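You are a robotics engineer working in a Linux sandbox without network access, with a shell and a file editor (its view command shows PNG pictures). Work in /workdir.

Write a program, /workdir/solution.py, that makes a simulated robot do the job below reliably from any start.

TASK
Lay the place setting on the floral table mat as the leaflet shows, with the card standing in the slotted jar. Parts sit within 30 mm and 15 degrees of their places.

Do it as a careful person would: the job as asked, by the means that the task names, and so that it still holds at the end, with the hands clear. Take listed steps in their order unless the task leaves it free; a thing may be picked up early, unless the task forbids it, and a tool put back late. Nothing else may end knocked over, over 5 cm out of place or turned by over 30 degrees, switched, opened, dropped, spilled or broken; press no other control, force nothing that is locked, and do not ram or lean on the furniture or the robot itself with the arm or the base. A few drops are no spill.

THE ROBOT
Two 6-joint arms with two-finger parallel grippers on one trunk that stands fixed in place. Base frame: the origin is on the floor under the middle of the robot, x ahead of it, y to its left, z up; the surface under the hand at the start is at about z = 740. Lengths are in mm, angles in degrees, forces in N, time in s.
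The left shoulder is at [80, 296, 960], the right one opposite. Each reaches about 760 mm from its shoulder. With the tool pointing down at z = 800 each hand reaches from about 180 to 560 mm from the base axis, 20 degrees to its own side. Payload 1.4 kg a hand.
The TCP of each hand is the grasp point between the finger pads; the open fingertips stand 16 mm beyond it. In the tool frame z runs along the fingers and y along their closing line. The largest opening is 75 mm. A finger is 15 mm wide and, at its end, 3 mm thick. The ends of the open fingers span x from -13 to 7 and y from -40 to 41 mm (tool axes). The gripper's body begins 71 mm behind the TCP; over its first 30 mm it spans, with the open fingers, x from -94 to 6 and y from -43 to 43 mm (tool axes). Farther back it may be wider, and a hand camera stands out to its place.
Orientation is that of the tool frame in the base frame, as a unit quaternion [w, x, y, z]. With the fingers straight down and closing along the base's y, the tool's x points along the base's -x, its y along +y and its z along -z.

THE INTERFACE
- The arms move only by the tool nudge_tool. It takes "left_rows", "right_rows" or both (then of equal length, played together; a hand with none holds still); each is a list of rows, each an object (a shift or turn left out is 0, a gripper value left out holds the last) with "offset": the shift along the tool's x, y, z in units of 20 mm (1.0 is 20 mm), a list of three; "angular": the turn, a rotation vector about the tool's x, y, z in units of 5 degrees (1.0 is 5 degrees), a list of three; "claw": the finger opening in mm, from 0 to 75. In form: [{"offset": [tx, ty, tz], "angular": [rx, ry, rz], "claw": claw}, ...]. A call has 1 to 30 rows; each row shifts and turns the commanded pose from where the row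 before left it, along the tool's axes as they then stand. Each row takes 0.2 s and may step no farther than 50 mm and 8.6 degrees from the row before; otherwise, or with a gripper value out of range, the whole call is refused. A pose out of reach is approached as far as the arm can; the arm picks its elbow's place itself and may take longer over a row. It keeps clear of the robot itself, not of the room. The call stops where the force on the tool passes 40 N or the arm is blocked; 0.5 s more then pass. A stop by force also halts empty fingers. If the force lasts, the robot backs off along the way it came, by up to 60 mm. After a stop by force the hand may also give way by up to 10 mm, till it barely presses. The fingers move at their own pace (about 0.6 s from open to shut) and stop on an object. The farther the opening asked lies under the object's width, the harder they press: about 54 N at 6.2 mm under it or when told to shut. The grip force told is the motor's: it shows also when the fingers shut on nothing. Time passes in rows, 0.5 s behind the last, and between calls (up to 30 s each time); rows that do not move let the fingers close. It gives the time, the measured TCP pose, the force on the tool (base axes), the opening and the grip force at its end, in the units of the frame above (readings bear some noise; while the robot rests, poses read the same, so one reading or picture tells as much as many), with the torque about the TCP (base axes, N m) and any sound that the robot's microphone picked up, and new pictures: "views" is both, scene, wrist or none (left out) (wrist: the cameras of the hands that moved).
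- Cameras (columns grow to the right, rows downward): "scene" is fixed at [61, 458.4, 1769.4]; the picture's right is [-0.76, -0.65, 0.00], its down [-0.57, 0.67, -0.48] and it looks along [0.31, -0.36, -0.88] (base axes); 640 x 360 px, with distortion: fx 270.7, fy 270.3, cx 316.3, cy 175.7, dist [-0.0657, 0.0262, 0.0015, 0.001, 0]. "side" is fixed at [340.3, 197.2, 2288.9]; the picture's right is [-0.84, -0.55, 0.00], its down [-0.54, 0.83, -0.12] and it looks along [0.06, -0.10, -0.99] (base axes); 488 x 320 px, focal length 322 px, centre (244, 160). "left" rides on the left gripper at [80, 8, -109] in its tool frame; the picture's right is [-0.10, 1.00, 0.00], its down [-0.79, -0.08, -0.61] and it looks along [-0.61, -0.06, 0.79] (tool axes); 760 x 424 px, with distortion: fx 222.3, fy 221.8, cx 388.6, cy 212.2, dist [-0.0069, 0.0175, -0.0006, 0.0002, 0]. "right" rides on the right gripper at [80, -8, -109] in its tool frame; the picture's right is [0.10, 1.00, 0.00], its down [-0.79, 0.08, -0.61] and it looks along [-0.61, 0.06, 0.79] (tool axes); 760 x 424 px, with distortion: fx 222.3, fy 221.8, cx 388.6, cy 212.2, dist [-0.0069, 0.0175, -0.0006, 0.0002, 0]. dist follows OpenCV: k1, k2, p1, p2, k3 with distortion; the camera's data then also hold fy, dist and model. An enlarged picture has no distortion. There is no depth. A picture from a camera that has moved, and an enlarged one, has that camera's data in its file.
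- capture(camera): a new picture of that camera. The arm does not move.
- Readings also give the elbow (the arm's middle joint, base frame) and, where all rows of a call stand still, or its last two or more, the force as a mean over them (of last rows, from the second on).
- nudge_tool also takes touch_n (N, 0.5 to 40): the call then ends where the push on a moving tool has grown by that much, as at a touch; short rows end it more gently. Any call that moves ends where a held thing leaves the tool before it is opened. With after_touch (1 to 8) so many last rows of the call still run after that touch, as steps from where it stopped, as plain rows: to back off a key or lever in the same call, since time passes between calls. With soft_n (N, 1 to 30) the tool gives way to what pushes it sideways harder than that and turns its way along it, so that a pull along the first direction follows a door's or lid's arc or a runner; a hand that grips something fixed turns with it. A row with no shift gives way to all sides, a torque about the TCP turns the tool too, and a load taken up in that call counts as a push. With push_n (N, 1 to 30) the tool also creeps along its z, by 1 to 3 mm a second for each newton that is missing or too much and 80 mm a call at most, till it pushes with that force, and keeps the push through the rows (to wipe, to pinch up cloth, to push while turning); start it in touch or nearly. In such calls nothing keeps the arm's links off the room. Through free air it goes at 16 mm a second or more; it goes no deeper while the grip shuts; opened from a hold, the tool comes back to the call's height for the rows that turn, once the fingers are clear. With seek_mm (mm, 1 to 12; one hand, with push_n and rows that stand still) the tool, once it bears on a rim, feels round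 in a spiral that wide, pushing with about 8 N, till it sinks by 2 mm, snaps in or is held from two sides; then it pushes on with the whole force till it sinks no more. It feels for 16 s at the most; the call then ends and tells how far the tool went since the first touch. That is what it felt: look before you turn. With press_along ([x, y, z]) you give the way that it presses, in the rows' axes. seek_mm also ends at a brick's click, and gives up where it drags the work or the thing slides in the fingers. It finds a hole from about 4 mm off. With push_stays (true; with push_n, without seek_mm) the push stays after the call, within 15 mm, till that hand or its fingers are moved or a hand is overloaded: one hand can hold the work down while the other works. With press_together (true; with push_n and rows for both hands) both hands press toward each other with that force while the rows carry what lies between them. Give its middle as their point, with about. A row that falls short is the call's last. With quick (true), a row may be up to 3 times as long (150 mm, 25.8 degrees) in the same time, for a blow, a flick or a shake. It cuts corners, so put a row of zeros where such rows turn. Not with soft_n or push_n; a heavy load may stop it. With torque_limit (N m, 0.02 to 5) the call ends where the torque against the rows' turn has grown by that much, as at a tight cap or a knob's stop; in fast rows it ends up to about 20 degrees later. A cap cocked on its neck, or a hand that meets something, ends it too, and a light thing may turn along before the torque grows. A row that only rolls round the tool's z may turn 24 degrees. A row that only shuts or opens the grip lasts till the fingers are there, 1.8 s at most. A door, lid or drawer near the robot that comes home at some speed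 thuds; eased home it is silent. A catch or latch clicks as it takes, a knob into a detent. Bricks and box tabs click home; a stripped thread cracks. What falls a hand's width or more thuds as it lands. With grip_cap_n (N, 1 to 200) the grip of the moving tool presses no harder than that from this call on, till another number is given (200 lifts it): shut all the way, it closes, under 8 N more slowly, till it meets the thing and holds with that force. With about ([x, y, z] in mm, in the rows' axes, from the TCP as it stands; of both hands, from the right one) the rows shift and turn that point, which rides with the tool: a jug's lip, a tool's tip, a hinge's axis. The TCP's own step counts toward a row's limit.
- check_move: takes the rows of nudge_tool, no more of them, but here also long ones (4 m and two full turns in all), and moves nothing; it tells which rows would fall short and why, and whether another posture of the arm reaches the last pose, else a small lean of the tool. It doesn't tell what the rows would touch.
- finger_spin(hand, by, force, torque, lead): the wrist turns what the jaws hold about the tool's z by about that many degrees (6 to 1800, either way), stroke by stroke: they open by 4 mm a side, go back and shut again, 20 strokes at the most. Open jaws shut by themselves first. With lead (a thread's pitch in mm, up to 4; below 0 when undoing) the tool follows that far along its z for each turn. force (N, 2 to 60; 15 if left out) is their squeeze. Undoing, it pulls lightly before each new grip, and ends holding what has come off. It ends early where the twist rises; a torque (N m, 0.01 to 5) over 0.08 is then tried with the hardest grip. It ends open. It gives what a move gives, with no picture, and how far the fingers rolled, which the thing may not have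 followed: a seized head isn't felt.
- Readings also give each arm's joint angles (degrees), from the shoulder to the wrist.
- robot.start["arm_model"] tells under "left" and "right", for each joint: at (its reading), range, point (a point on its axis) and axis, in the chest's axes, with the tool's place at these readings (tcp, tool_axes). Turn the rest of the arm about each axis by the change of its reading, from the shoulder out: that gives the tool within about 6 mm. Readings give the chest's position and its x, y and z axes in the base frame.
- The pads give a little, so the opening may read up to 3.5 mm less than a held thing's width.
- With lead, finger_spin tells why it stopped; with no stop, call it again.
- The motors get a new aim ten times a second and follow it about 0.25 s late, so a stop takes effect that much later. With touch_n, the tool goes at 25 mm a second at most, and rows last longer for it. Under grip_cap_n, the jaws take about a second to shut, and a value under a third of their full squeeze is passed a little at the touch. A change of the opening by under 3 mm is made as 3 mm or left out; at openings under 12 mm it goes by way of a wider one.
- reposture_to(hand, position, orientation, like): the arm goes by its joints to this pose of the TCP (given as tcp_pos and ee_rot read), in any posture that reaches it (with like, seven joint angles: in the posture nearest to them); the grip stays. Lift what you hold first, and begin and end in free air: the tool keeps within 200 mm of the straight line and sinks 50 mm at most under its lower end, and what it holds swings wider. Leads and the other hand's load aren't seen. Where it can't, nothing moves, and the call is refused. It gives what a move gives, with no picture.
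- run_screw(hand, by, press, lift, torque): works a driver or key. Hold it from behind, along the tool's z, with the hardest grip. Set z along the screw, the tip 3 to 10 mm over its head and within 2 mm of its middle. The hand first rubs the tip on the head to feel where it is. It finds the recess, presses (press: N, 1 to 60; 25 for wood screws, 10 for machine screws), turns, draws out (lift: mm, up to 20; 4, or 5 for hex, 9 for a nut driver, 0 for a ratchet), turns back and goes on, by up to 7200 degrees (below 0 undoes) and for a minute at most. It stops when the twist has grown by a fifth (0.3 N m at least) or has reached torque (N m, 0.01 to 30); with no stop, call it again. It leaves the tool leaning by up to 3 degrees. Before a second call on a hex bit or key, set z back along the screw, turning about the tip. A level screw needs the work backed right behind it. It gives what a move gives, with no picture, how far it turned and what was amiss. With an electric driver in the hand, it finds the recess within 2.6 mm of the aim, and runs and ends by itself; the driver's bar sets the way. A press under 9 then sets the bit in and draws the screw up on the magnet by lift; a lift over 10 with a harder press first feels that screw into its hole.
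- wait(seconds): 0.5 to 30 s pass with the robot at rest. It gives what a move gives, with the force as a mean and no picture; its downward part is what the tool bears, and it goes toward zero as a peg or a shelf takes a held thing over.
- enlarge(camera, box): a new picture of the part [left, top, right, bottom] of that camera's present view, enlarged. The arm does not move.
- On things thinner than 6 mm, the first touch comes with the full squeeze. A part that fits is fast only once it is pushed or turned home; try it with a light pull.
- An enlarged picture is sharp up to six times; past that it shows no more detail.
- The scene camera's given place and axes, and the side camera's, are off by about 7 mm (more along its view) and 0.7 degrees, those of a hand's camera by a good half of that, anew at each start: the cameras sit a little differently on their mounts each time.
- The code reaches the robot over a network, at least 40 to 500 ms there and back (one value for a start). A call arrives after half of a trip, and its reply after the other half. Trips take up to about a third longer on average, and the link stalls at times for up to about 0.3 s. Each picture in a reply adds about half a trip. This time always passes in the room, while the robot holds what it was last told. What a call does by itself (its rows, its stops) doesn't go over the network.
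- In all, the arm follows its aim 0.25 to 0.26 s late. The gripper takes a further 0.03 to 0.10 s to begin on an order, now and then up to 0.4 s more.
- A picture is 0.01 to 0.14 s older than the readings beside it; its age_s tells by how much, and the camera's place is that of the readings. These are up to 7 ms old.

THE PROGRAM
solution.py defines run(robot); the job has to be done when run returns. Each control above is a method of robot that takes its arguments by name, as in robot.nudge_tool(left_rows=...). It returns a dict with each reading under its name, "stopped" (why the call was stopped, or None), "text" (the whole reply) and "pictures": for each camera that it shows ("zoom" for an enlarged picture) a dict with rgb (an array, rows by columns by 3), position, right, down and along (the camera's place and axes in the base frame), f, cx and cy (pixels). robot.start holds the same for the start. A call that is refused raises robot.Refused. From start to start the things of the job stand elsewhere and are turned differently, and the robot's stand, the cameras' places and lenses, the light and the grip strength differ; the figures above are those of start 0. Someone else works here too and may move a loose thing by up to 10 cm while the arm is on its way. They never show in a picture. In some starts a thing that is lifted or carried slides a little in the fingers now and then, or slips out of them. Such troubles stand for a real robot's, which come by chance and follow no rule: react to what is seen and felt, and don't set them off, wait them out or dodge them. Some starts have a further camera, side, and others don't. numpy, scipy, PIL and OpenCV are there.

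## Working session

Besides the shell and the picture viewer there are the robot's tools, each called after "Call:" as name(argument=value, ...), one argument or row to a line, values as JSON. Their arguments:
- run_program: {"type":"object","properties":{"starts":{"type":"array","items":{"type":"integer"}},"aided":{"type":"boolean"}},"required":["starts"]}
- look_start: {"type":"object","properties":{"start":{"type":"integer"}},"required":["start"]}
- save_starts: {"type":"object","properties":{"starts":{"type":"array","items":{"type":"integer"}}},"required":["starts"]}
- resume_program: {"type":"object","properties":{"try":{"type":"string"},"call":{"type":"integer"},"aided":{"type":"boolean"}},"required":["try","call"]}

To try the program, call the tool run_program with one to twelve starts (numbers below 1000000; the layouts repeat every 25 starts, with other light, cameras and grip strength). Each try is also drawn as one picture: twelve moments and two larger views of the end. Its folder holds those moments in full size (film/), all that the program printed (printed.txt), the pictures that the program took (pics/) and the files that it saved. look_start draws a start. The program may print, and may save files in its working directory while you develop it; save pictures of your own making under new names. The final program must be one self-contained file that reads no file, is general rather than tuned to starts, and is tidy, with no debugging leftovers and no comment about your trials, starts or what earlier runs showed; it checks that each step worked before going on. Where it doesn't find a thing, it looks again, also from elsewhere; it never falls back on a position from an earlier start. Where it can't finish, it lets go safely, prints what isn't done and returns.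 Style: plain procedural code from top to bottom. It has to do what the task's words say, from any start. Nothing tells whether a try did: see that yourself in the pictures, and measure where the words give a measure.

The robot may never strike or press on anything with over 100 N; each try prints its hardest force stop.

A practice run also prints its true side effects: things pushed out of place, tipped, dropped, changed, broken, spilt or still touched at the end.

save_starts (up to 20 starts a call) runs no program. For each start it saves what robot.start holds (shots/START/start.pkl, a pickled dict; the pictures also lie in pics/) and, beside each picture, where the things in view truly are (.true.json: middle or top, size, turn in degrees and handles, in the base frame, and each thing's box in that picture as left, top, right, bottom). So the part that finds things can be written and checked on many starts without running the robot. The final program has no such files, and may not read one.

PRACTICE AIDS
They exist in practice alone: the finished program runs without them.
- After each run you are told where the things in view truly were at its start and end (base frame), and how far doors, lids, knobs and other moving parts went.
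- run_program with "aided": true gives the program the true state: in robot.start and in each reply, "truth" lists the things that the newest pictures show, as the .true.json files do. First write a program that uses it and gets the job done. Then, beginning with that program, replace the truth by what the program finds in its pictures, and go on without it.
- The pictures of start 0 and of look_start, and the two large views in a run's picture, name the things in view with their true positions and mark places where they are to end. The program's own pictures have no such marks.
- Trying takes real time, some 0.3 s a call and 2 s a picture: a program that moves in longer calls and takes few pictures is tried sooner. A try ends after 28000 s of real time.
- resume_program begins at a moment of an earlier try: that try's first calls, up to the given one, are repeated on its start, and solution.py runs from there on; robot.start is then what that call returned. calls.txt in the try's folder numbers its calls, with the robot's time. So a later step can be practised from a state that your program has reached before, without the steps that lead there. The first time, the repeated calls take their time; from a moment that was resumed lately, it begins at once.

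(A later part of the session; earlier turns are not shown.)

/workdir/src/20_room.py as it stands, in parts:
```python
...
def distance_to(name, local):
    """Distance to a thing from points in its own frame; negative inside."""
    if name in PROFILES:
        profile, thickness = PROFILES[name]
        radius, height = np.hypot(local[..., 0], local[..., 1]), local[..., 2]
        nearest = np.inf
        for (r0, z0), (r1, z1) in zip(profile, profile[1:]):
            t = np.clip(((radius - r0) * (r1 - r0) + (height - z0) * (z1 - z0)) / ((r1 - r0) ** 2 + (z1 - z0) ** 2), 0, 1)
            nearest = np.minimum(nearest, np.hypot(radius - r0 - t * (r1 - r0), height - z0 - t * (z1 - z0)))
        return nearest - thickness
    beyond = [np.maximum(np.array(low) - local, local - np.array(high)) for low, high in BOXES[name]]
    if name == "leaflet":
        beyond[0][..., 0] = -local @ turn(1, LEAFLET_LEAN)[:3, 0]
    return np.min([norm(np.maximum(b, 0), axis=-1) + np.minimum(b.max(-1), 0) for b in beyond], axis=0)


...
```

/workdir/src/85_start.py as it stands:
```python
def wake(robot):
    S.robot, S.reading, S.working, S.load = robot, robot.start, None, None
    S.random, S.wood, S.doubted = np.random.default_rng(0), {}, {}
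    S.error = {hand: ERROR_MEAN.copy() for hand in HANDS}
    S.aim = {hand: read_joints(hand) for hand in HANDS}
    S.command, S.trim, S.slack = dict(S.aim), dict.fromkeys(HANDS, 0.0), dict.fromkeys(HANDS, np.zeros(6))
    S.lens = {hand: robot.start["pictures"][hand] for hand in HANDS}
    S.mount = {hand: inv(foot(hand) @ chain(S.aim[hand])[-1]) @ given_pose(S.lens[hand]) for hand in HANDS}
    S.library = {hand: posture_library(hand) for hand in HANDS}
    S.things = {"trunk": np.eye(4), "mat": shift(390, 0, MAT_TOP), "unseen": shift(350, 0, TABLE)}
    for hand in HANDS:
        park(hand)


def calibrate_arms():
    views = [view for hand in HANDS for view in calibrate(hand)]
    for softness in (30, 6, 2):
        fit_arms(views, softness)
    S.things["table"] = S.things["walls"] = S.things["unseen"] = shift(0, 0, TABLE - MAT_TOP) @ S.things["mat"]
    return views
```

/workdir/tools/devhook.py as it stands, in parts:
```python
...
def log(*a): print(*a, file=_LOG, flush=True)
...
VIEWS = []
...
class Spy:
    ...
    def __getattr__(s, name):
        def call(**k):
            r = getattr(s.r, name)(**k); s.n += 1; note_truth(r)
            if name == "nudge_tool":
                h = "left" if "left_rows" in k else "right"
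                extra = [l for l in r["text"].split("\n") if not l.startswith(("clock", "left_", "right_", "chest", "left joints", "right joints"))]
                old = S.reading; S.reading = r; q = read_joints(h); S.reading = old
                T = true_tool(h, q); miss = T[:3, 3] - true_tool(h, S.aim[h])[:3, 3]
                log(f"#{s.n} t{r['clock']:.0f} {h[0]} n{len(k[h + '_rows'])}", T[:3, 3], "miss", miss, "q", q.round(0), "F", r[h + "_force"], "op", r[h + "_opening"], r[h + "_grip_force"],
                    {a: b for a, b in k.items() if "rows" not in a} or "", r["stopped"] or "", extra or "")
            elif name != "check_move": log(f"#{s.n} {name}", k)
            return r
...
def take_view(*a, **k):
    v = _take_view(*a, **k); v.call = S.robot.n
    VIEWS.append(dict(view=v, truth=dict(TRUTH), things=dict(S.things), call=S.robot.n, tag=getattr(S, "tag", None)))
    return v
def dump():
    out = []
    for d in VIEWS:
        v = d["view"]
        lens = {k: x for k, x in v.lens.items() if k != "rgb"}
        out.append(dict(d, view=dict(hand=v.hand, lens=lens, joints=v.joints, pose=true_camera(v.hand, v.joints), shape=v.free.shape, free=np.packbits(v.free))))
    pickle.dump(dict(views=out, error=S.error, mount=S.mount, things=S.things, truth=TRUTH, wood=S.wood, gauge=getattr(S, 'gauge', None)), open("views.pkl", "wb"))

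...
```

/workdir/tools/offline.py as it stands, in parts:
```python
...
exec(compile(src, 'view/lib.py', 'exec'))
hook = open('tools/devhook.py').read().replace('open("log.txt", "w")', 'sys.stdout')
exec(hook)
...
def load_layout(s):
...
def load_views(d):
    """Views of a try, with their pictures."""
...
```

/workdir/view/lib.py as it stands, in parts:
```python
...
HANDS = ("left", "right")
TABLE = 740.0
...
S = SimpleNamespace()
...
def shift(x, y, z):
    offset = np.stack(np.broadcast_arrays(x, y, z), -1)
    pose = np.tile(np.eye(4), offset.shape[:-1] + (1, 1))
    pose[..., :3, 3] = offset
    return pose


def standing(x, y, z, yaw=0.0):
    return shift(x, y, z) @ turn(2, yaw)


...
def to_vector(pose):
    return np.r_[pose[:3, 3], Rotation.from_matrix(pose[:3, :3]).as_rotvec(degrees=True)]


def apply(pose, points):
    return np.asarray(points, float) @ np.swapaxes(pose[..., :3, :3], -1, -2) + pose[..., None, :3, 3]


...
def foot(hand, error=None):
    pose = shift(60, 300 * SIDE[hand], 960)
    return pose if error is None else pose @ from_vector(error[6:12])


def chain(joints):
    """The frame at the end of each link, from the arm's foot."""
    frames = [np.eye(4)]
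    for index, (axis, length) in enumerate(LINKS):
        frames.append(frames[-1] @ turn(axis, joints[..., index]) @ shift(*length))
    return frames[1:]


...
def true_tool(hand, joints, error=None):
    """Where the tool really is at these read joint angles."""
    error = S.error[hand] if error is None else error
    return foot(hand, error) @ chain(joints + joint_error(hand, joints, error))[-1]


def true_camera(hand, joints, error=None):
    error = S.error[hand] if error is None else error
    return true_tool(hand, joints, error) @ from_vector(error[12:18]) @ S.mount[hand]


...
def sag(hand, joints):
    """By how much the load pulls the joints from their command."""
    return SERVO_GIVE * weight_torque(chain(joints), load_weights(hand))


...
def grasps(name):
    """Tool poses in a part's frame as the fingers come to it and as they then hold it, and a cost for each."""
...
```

View /workdir/view/a.png

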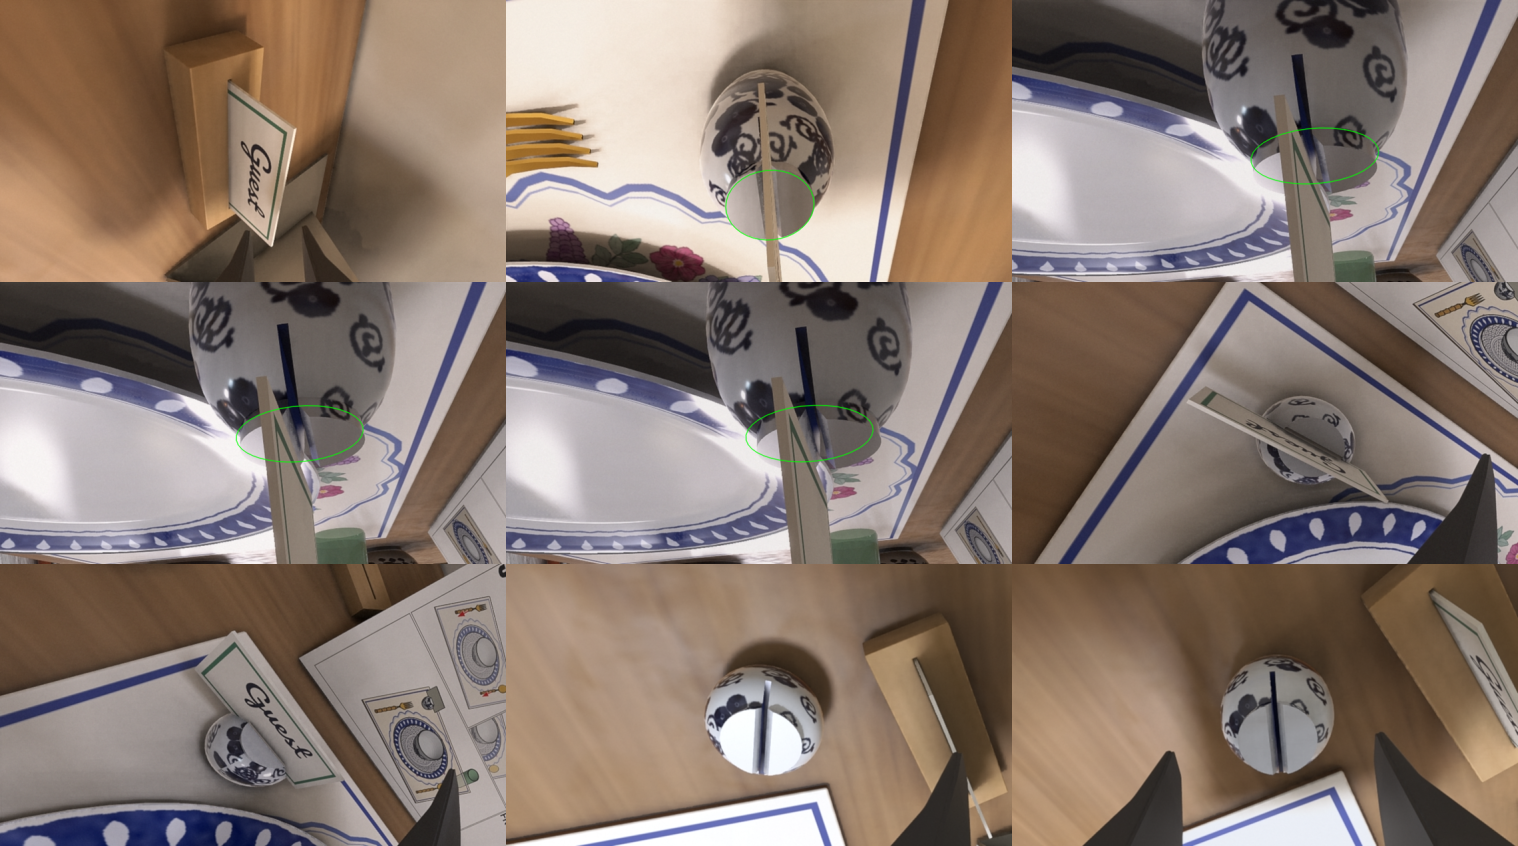

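```bash
cd /workdir && cat > /tmp/a.py <<'E'
exec(open('/workdir/tools/offline.py').read())
import re
load_layout(0)
o=grasps('big plate')
for d in sorted(glob.glob('runs/018*')):
    L=open(d+'/log.txt').read().split('\n')
    on=False
    for l in L:
        if l.startswith('plan_move') and 'big plate' in l and 'NONE' not in l:
            q=np.array(re.findall(r'q\[(.*?)\]',l)[0].split(),float)
            at=np.array(re.findall(r'at\[(.*?)\]',l)[0].split(),float)
            T=true_tool('right',q); c=[i for i in range(len(o.hold)) if norm(o.hold[i][:3,3]-at)<2]
            i=max(c,key=lambda i:(T@inv(o.hold[i]))[2,2]); hold=o.hold[i]; print(d)
        if ' op 3.' in l and l.split()[2]=='r' and float(l.split(' op ')[1].split()[1])>40 and 'hold' in dir():
            q=np.array(re.findall(r' q \[(.*?)\]',l)[0].split(),float)
            S.load=SimpleNamespace(hand='right',name='big plate',pose=inv(hold))
            s=sag('right',q); D=to_vector(inv(chain(q)[-1])@chain(q-s)[-1]); S.load=None
            print('  ',l[:16], s.round(1), norm(D[:3]).round(0), norm(D[3:]).round(1), 'STOP' if 'stopped' in l else '', re.findall(r'miss (\[.*?\])',l)[0])
        if l.startswith('plan_move') and 'big plate' not in l: break
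    del hold
E
python3 /tmp/a.py
```

```text
runs/018_start0
   #43 t123 r n1 [3 [ 0.   3.   1.9  8.2  3.5 -0.7] 69.0 13.1  [ 3.1 -1.7  1. ]
   #44 t124 r n4 [3 [ 0.   3.   1.9  8.3  3.4 -0.7] 70.0 13.2  [ 4.  -0.1  4.8]
   #45 t126 r n3 [3 [ 0.   3.   1.9  8.3  3.4 -0.7] 70.0 13.2  [ 2.3 -1.  -1.6]
   #46 t127 r n3 [3 [ 0.   3.   1.9  8.3  3.4 -0.7] 70.0 13.2  [1.  0.7 1.4]
   #47 t128 r n5 [3 [ 0.   3.1  2.   8.2  3.3 -0.7] 70.0 13.1  [ 2.2 -0.  -3.6]
   #48 t135 r n29 [ [ 0.   1.2  0.3 -4.   8.1 -0.7] 35.0 8.7  [-1.1 -0.2  0.7]
   #49 t137 r n7 [  [ 0.   1.2  0.2 -4.   8.1 -0.7] 35.0 8.7  [-0.  -1.2 -0.2]
   #50 t138 r n4 [  [ 0.   1.2  0.2 -4.1  8.1 -0.7] 35.0 8.7  [ 0.1 -2.3 -4.9]
runs/018_start17
   #79 t234 r n1 [3 [ 0.   3.   1.9  9.3  2.6 -2.2] 79.0 13.4  [ 0.5 -0.5 -0.4]
   #80 t236 r n4 [3 [ 0.   3.   1.9  9.3  2.5 -2.3] 79.0 13.4 STOP [ 1.5 -0.6 -0.5]
   #82 t240 r n4 [3 [ 0.   3.   1.9  9.3  2.5 -2.3] 79.0 13.4 STOP [ 1.1 -1.4 -7. ]
   #84 t243 r n5 [3 [ 0.   3.   1.9  9.2  2.6 -2.3] 79.0 13.3 STOP [-4.6 -0.5 -6.8]
   #86 t246 r n6 [3 [ 0.   3.   1.9  9.   2.9 -2.2] 78.0 13.2 STOP [ -4.6  -4.5 -26.2]
   #89 t252 r n2 [3 [ 0.   3.   2.   9.   3.2 -2.2] 79.0 13.3 STOP [ -0.7  -7.  -27.4]
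   #91 t256 r n2 [3 [ 0.   3.   2.   8.9  3.3 -2.2] 79.0 13.3 STOP [  0.2  -2.2 -13.3]
   #93 t259 r n4 [3 [ 0.   3.   1.9  9.   3.1 -2.2] 78.0 13.3 STOP [ -0.7  -6.9 -22.1]
   #95 t262 r n4 [3 [ 0.   3.   1.9  9.   3.1 -2.2] 78.0 13.2  [ 0.8  0.1 -0.6]
runs/018_start17
   #108 t296 r n1 [ [ 0.   3.   1.9  8.9  2.7 -2.2] 76.0 12.9  [ 1.2 -0.5 -0. ]
   #109 t298 r n4 [ [ 0.   3.   1.9  9.   2.8 -2.2] 77.0 13.0 STOP [ 1.4 -0.4 -0.4]
   #111 t301 r n3 [ [ 0.   3.   1.9  9.1  2.7 -2.2] 77.0 13.1 STOP [ 1.4 -1.6 -7. ]
   #113 t303 r n2 [ [ 0.   3.   1.9  9.   2.8 -2.2] 77.0 13.0 STOP [ 1.7 -2.2 -7. ]
   #115 t307 r n6 [ [ 0.   3.   1.9  8.9  3.1 -2.2] 77.0 13.1 STOP [  0.7  -6.9 -21.7]
   #117 t314 r n27  [ 0.   1.2  0.5  1.4  8.4 -2.2] 30.0 8.5  [-0.1 -0.8 -1.9]
   #118 t316 r n2 [ [ 0.   1.2  0.5  1.5  8.3 -2.2] 30.0 8.4  [ 0.3  0.4 -1.5]
   #119 t317 r n2 [ [ 0.   1.2  0.5  1.4  8.4 -2.2] 30.0 8.5  [ 0.2 -0.2 -0.9]
   #120 t319 r n7 [ [ 0.   1.2  0.4  1.4  8.4 -2.2] 30.0 8.5  [ 0.6 -0.8  1. ]
   #121 t321 r n4 [ [ 0.   1.2  0.4  1.5  8.3 -2.2] 29.0 8.4  [ 2.5 -2.1 -5.6]
runs/018_start23
   #94 t292 r n1 [3 [ 0.   2.6  1.6  7.8  3.3 -2.9] 62.0 10.9  [ 1.1 -0.1  1.5]
   #95 t294 r n4 [3 [ 0.   2.6  1.6  7.8  3.1 -2.9] 62.0 10.9  [1.6 0.9 5.1]
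   #96 t295 r n3 [3 [ 0.   2.6  1.6  7.8  3.3 -2.9] 61.0 10.8  [1.2 0.5 2.4]
   #97 t296 r n4 [3 [ 0.   2.6  1.6  7.5  3.4 -2.9] 61.0 10.5  [2.7 0.3 3.7]
   #98 t298 r n5 [3 [ 0.   2.6  1.6  7.5  3.4 -2.9] 61.0 10.6  [2.6 0.6 2.6]
   #99 t304 r n27 [ [ 0.   1.1  0.2 -3.7  9.1 -2.8] 38.0 10.5  [-0.6 -0.4  0.9]
   #100 t306 r n7 [ [ 0.   1.   0.1 -3.7  9.1 -2.8] 37.0 10.5  [ 0.6 -1.7  1.4]
   #101 t308 r n4 [ [ 0.   1.   0.1 -3.8  9.  -2.8] 37.0 10.5  [ 0.4 -2.6 -6. ]
runs/018_start5
   #42 t116 r n1 [3 [ 0.   2.8  1.7  7.4  3.8 -0.7] 59.0 12.0  [1.1 0.8 0.3]
   #43 t118 r n4 [3 [ 0.   2.8  1.8  7.5  3.7 -0.7] 60.0 12.1  [0.4 2.8 3.6]
   #44 t120 r n6 [3 [ 0.   2.8  1.8  7.6  4.  -0.7] 61.0 12.3 STOP [  0.5  -4.5 -23.5]
   #46 t127 r n28 [ [ 0.   1.1  0.3 -0.2  9.7 -0.7] 33.0 9.7  [-3.6 -0.8 -1.6]
   #47 t128 r n2 [  [ 0.   1.1  0.4  0.1  9.7 -0.7] 33.0 9.7  [-1.6  0.  -1.4]
   #48 t129 r n2 [  [ 0.   1.1  0.4  0.1  9.7 -0.7] 33.0 9.7  [0.3 0.3 0.4]
   #49 t131 r n7 [  [ 0.   1.1  0.3  0.   9.7 -0.7] 33.0 9.7  [0.1 0.  1.1]
   #50 t133 r n4 [  [ 0.   1.1  0.3  0.1  9.6 -0.7] 32.0 9.7  [ 3.  -2.7 -6. ]
```

```bash
cd /workdir && grep -h reposture runs/018_start17/log.txt | cut -c1-100 | head -4; cat > /tmp/a.py <<'E'
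exec(open('/workdir/tools/offline.py').read())
import re
load_layout(0)
o=grasps('big plate')
for d in sorted(glob.glob('runs/018*')):
    st=d.split('start')[1]
    c=list(json.load(open(sorted(glob.glob(f'runs/*_start{st}/calib.json'))[-1])).values())[0]
    S.error={h:np.array(c[h]) for h in HANDS}
    L=open(d+'/log.txt').read().split('\n'); hold=None
    for l in L:
        if l.startswith('search') and 'big plate' in l: P=np.array(re.findall(r'\[(.*?)\]',l)[0].split(),float)[:3]
        if l.startswith('plan_move') and 'big plate' in l and 'NONE' not in l:
            q=np.array(re.findall(r'q\[(.*?)\]',l)[0].split(),float)
            T=true_tool('right',q); hold=inv(T)@shift(*P); print(d,hold[:3,3])
        if ' op 3.' in l and l.split()[2]=='r' and float(l.split(' op ')[1].split()[1])>40 and hold is not None:
            q=np.array(re.findall(r' q \[(.*?)\]',l)[0].split(),float)
            S.load=SimpleNamespace(hand='right',name='big plate',pose=hold)
            s=sag('right',q); D=to_vector(inv(chain(q)[-1])@chain(q-s)[-1]); S.load=None
            if norm(D[:3])>50: print('  ',l[:16], s.round(1), norm(D[:3]).round(0), norm(D[3:]).round(1), 'STOP' if 'stopped' in l else '', re.findall(r'miss (\[.*?\])',l)[0])
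        if l.startswith('plan_move') and 'big plate' not in l: break
E
python3 /tmp/a.py; grep -l "blocked" runs/*/log.txt
```

```text
#81 reposture_to {'hand': 'right', 'position': [306.57061020764985, 295.5401844858095, 868.951862439
#83 reposture_to {'hand': 'right', 'position': [306.37343820862327, 296.07336672676854, 869.46380764
#85 reposture_to {'hand': 'right', 'position': [320.9829837967305, 296.80483490801987, 869.207610723
#87 reposture_to {'hand': 'right', 'position': [321.0471455065238, 294.21528289436515, 871.348274796
runs/018_start0 [  4.8  25.  124.9]
   #43 t123 r n1 [3 [ 0.   2.9  1.8  7.7  3.9 -1.6] 67.0 12.0  [ 3.1 -1.7  1. ]
   #44 t124 r n4 [3 [ 0.   2.9  1.8  7.7  3.7 -1.6] 68.0 12.0  [ 4.  -0.1  4.8]
   #45 t126 r n3 [3 [ 0.   2.9  1.8  7.7  3.7 -1.6] 68.0 12.0  [ 2.3 -1.  -1.6]
   #46 t127 r n3 [3 [ 0.   3.   1.9  7.7  3.7 -1.6] 68.0 12.1  [1.  0.7 1.4]
   #47 t128 r n5 [3 [ 0.   3.   1.9  7.7  3.6 -1.6] 68.0 12.0  [ 2.2 -0.  -3.6]
runs/018_start17 [ 25.   28.9 120. ]
   #79 t234 r n1 [3 [ 0.   3.   1.9  9.3  2.6 -2.4] 78.0 13.3  [ 0.5 -0.5 -0.4]
   #80 t236 r n4 [3 [ 0.   3.   1.9  9.3  2.5 -2.4] 79.0 13.3 STOP [ 1.5 -0.6 -0.5]
   #82 t240 r n4 [3 [ 0.   3.   1.9  9.3  2.5 -2.4] 79.0 13.3 STOP [ 1.1 -1.4 -7. ]
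   #84 t243 r n5 [3 [ 0.   3.   1.9  9.1  2.7 -2.4] 79.0 13.1 STOP [-4.6 -0.5 -6.8]
   #86 t246 r n6 [3 [ 0.   3.   1.9  9.   3.  -2.4] 78.0 13.1 STOP [ -4.6  -4.5 -26.2]
   #89 t252 r n2 [3 [ 0.   3.   1.9  9.   3.2 -2.3] 79.0 13.2 STOP [ -0.7  -7.  -27.4]
   #91 t256 r n2 [3 [ 0.   3.   2.   8.9  3.4 -2.3] 79.0 13.2 STOP [  0.2  -2.2 -13.3]
   #93 t259 r n4 [3 [ 0.   3.   1.9  9.   3.1 -2.3] 78.0 13.2 STOP [ -0.7  -6.9 -22.1]
   #95 t262 r n4 [3 [ 0.   3.   1.9  9.   3.1 -2.3] 78.0 13.1  [ 0.8  0.1 -0.6]
runs/018_start17 [ 23.8  25.  120.4]
   #108 t296 r n1 [ [ 0.   3.   1.9  8.9  2.7 -2.3] 76.0 12.8  [ 1.2 -0.5 -0. ]
   #109 t298 r n4 [ [ 0.   3.   1.9  8.9  2.8 -2.3] 77.0 13.0 STOP [ 1.4 -0.4 -0.4]
   #111 t301 r n3 [ [ 0.   3.   1.9  9.   2.7 -2.3] 77.0 13.0 STOP [ 1.4 -1.6 -7. ]
   #113 t303 r n2 [ [ 0.   3.   1.9  8.9  2.8 -2.3] 77.0 13.0 STOP [ 1.7 -2.2 -7. ]
   #115 t307 r n6 [ [ 0.   2.9  1.9  8.9  3.1 -2.2] 77.0 13.0 STOP [  0.7  -6.9 -21.7]
runs/018_start23 [ 15.8  24.2 119.5]
   #94 t292 r n1 [3 [ 0.   2.7  1.7  8.5  3.  -2. ] 65.0 12.0  [ 1.1 -0.1  1.5]
   #95 t294 r n4 [3 [ 0.   2.7  1.7  8.5  2.9 -2.1] 65.0 12.1  [1.6 0.9 5.1]
   #96 t295 r n3 [3 [ 0.   2.6  1.6  8.5  3.  -2. ] 64.0 12.0  [1.2 0.5 2.4]
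   #97 t296 r n4 [3 [ 0.   2.7  1.7  8.2  3.1 -2.1] 63.0 11.7  [2.7 0.3 3.7]
   #98 t298 r n5 [3 [ 0.   2.7  1.7  8.2  3.1 -2.1] 64.0 11.8  [2.6 0.6 2.6]
runs/018_start5 [ -0.1  26.  121.8]
   #42 t116 r n1 [3 [ 0.   2.7  1.7  6.9  4.  -1.4] 58.0 11.0  [1.1 0.8 0.3]
   #43 t118 r n4 [3 [ 0.   2.8  1.7  7.   3.9 -1.4] 58.0 11.0  [0.4 2.8 3.6]
   #44 t120 r n6 [3 [ 0.   2.7  1.7  7.   4.2 -1.4] 59.0 11.3 STOP [  0.5  -4.5 -23.5]
runs/012_start5/log.txt
runs/017_start4/log.txt
runs/018_start17/log.txt
runs/018_start23/log.txt
runs/018_start5/log.txt
```

```bash
cd /workdir && grep -B3 -A2 blocked runs/012_start5/log.txt | cut -c1-260; cat > /tmp/a.py <<'E'
exec(open('/workdir/tools/offline.py').read())
T=foot('right')@chain(np.array([47.1,66.3,79.7,-26.4,-48.9,71.1]))[-1]; print(T[:3,3], norm(T[:3,3]-[342.3,235.7,866.9]))
E
python3 /tmp/a.py; sed -n '/plan_move @37/,/take @47/p' runs/018_start0/log.txt | cut -c1-170; grep -h 'reposture' runs/018_start17/log.txt | head -1
```

```text
#36 t54 l n4 [ 260.7 -326.8  783.9] miss [1.5 0.6 2.4] q [-61.  73.  65. -22.  33. -73.] F [0.6, -2.4, -5.4] op 3.4 53.1   
#37 t56 l n6 [ 260.6 -323.5  788.6] miss [  1.4   4.7 -20.2] q [-61.  71.  67. -19.  31. -73.] F [0.6, -3.8, -6.6] op 3.4 53.0   
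#38 t57 l n2 [ 260.4 -323.2  791.2] miss [  1.2   5.  -17.6] q [-61.  70.  67. -18.  31. -73.] F [1.0, -3.5, -8.8] op 3.4 52.7   
#39 t59 l n2 [ 261.5 -321.2  784.8] miss [  2.3   7.  -24. ] q [-61.  70.  67. -18.  30. -71.] F [-1.1, -0.2, -0.8] op 3.4 52.7  stopped in row 2 (left hand): the arm was blocked; the commanded pose is now the measured one ['stops so far: 1', 'stopped in row 2
width 3.4
#40 capture {'camera': 'side'}
[338.6 224.1 809.1] 59.067171319714674
plan_move @37 big plate   r c  23 last q[ 52  74  67 -25 -45  74]->[ -3  61  92  56 -65 -28] mis0 at[  21. -122.   15.] out12 (1s)
#38 t114 l n6 [ 260.4  392.6 1010.9] miss [-0.2 -0.6  1. ] q [ 25. -12. 108.  72.  -0.  -0.] F [-0.4, 1.8, -0.1] op 75.1 0.1   
#39 t119 r n24 [323.9 247.9 791.8] miss [-1.3  0.3 -2.2] q [ 50.  70.  75. -27. -47.  73.] F [0.5, 0.5, 1.2] op 23.9 0.1   
#40 t120 r n2 [325.5 247.1 793.7] miss [ 0.2 -0.5 -0.3] q [ 50.  69.  75. -27. -47.  73.] F [-0.3, -0.5, 0.1] op 23.9 0.0   
#41 enlarge {'camera': 'left', 'box': [162, 0, 579, 233]}
glance @41 big plate 0.92 seen0.8 moved[ 1. -1.] [300 394 770   0] err[-1  0  0] (0s)
#42 t122 r n4 [323.4 271.7 785.1] miss [ 2.7 -1.9  0.5] q [ 52.  74.  67. -25. -45.  74.] F [-1.1, -2.7, 0.2] op 23.9 0.1   
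#43 t123 r n1 [323.8 271.9 785.6] miss [ 3.1 -1.7  1. ] q [ 52.  74.  67. -24. -45.  74.] F [2.4, 1.8, 0.6] op 3.6 54.7   
#44 t124 r n4 [324.8 272.7 785.6] miss [ 4.  -0.1  4.8] q [ 52.  74.  67. -25. -45.  74.] F [2.7, 2.6, -7.2] op 3.8 53.4   
#45 t126 r n3 [322.9 272.5 785.9] miss [ 2.3 -1.  -1.6] q [ 52.  74.  67. -25. -45.  74.] F [1.0, 1.9, -7.3] op 3.8 53.0   
#46 t127 r n3 [333.9 274.3 789. ] miss [1.  0.7 1.4] q [ 52.  75.  64. -23. -45.  74.] F [-1.9, -1.2, -6.3] op 3.8 53.9   
#47 t128 r n5 [335.1 273.5 805.9] miss [ 2.2 -0.  -3.6] q [ 51.  72.  64. -21. -46.  74.] F [-0.2, 1.4, -6.9] op 3.8 53.5   
take @47 big plate True width 3.8 (0s)
#81 reposture_to {'hand': 'right', 'position': [306.57061020764985, 295.5401844858095, 868.9518624393045], 'like': [56.1, 68.1, 0.0, 83.0, -40.6, 58.7, 72.5], 'orientation': [0.06775076897448001, -0.0757548103124782, 0.7348508281694758, 0.6705708779514082]}
```

```bash
cd /workdir && python3 - <<'E'
import re
def sub(f,a,b,n=1):
    s=open(f).read(); assert s.count(a)>=1,(f,a); open(f,'w').write(s.replace(a,b) if n==0 else s.replace(a,b,n))
sub('src/20_room.py','''    """Distance to a thing from points in its own frame; negative inside."""''','''    """Distance to a thing from points in its own frame; negative inside it and under a rim."""''')
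sub('src/20_room.py','''        for (r0, z0), (r1, z1) in zip(profile, profile[1:]):
            t = np.clip(((radius - r0) * (r1 - r0) + (height - z0) * (z1 - z0)) / ((r1 - r0) ** 2 + (z1 - z0) ** 2), 0, 1)
            nearest = np.minimum(nearest, np.hypot(radius - r0 - t * (r1 - r0), height - z0 - t * (z1 - z0)))
        return nearest - thickness
''','''        for (r0, z0), (r1, z1) in zip(profile, profile[1:] + ((profile[-1][0], thickness - 0.1),)):
            t = np.clip(((radius - r0) * (r1 - r0) + (height - z0) * (z1 - z0)) / ((r1 - r0) ** 2 + (z1 - z0) ** 2), 0, 1)
            nearest = np.minimum(nearest, np.hypot(radius - r0 - t * (r1 - r0), height - z0 - t * (z1 - z0)))
        under = (radius < profile[-1][0]) & (height > 0) & (height < np.interp(radius, *zip(*profile)))
        return np.where(under, -nearest, nearest) - thickness
''')
sub('src/85_start.py','''"unseen": shift(350, 0, TABLE)}''','''"unseen": shift(350, 0, TABLE),
                "walls": shift(350, -115, TABLE)}''')
sub('tools/devhook.py','''    VIEWS.append(dict(view=v, truth''','''    light = SimpleNamespace(hand=v.hand, lens={k: x for k, x in v.lens.items() if k not in ("rgb", "truth")}, joints=v.joints, shape=v.free.shape, free=np.packbits(v.free))
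    VIEWS.append(dict(view=light, truth''')
sub('tools/devhook.py','''        lens = {k: x for k, x in v.lens.items() if k != "rgb"}
        out.append(dict(d, view=dict(hand=v.hand, lens=lens, joints=v.joints, pose=true_camera(v.hand, v.joints), shape=v.free.shape, free=np.packbits(v.free))))''','''        out.append(dict(d, view=dict(vars(v), pose=true_camera(v.hand, v.joints))))''')
sub('tools/devhook.py','''"left joints", "right joints"))]''','''"left joints", "right joints", "stops so far", "hardest press", "stopped in"))]''')
E
cat > /tmp/a.py <<'E'
exec(open('/workdir/tools/offline.py').read())
V,D=load_views('runs/018_start23')
P=standing(392,-100,745)
for q in np.linspace([-16,54,103,38,-66,-22],[17,16,92,59,-31,23],25)[:12]:
    T=true_tool('right',q); tips=apply(inv(P)@T,[(0,s*7,16) for s in(-1,1)])
    print(np.c_[np.hypot(tips[:,0],tips[:,1]),tips[:,2]].ravel())
E
python3 /tmp/a.py; cat tools/plan_all.py; grep -h ' op 0\.[0-9] [2-9][0-9]' runs/*/log.txt | sed 's/.* op //' | cut -c1-9 | sort | uniq -c | awk '{print $2}' | uniq -c
```

```text
[133.3  23.7 128.1  36.7]
[128.2  30.8 122.7  43.7]
[123.   38.1 117.2  50.8]
[117.7  45.5 111.6  58.1]
[112.3  53.1 105.8  65.5]
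[106.7  60.9 100.   73.1]
[101.   68.7  94.   80.8]
[95.2 76.8 87.9 88.6]
[89.3 84.9 81.7 96.6]
[ 83.3  93.2  75.4 104.7]
[ 77.3 101.6  69.1 112.8]
[ 71.1 110.2  62.6 121.1]
exec(open('/workdir/tools/offline.py').read())
starts = [int(a) for a in sys.argv[2:]] or range(25)
only = sys.argv[1].split(',')
for s in starts:
    load_layout(s)
    for name in ("big plate", "small plate", "bowl", "spoon", "fork", "glass", "jar", "card"):
        if only == ['all'] or name in only:
            for k in range(4):
                t = time.time()
                m = plan_move(name, *final_poses(name), steps=max(3 - k, 1) if name in ("fork", "spoon", "jar", "glass") else 1)
                print(s, describe(m) if m else name + " NONE", f"{time.time()-t:.1f}s", flush=True)
                if not m or m.last: break
                S.things[name] = m.goal
        S.things[name] = place_of(name)
     21 0.0
     13 0.4
     15 0.5
```

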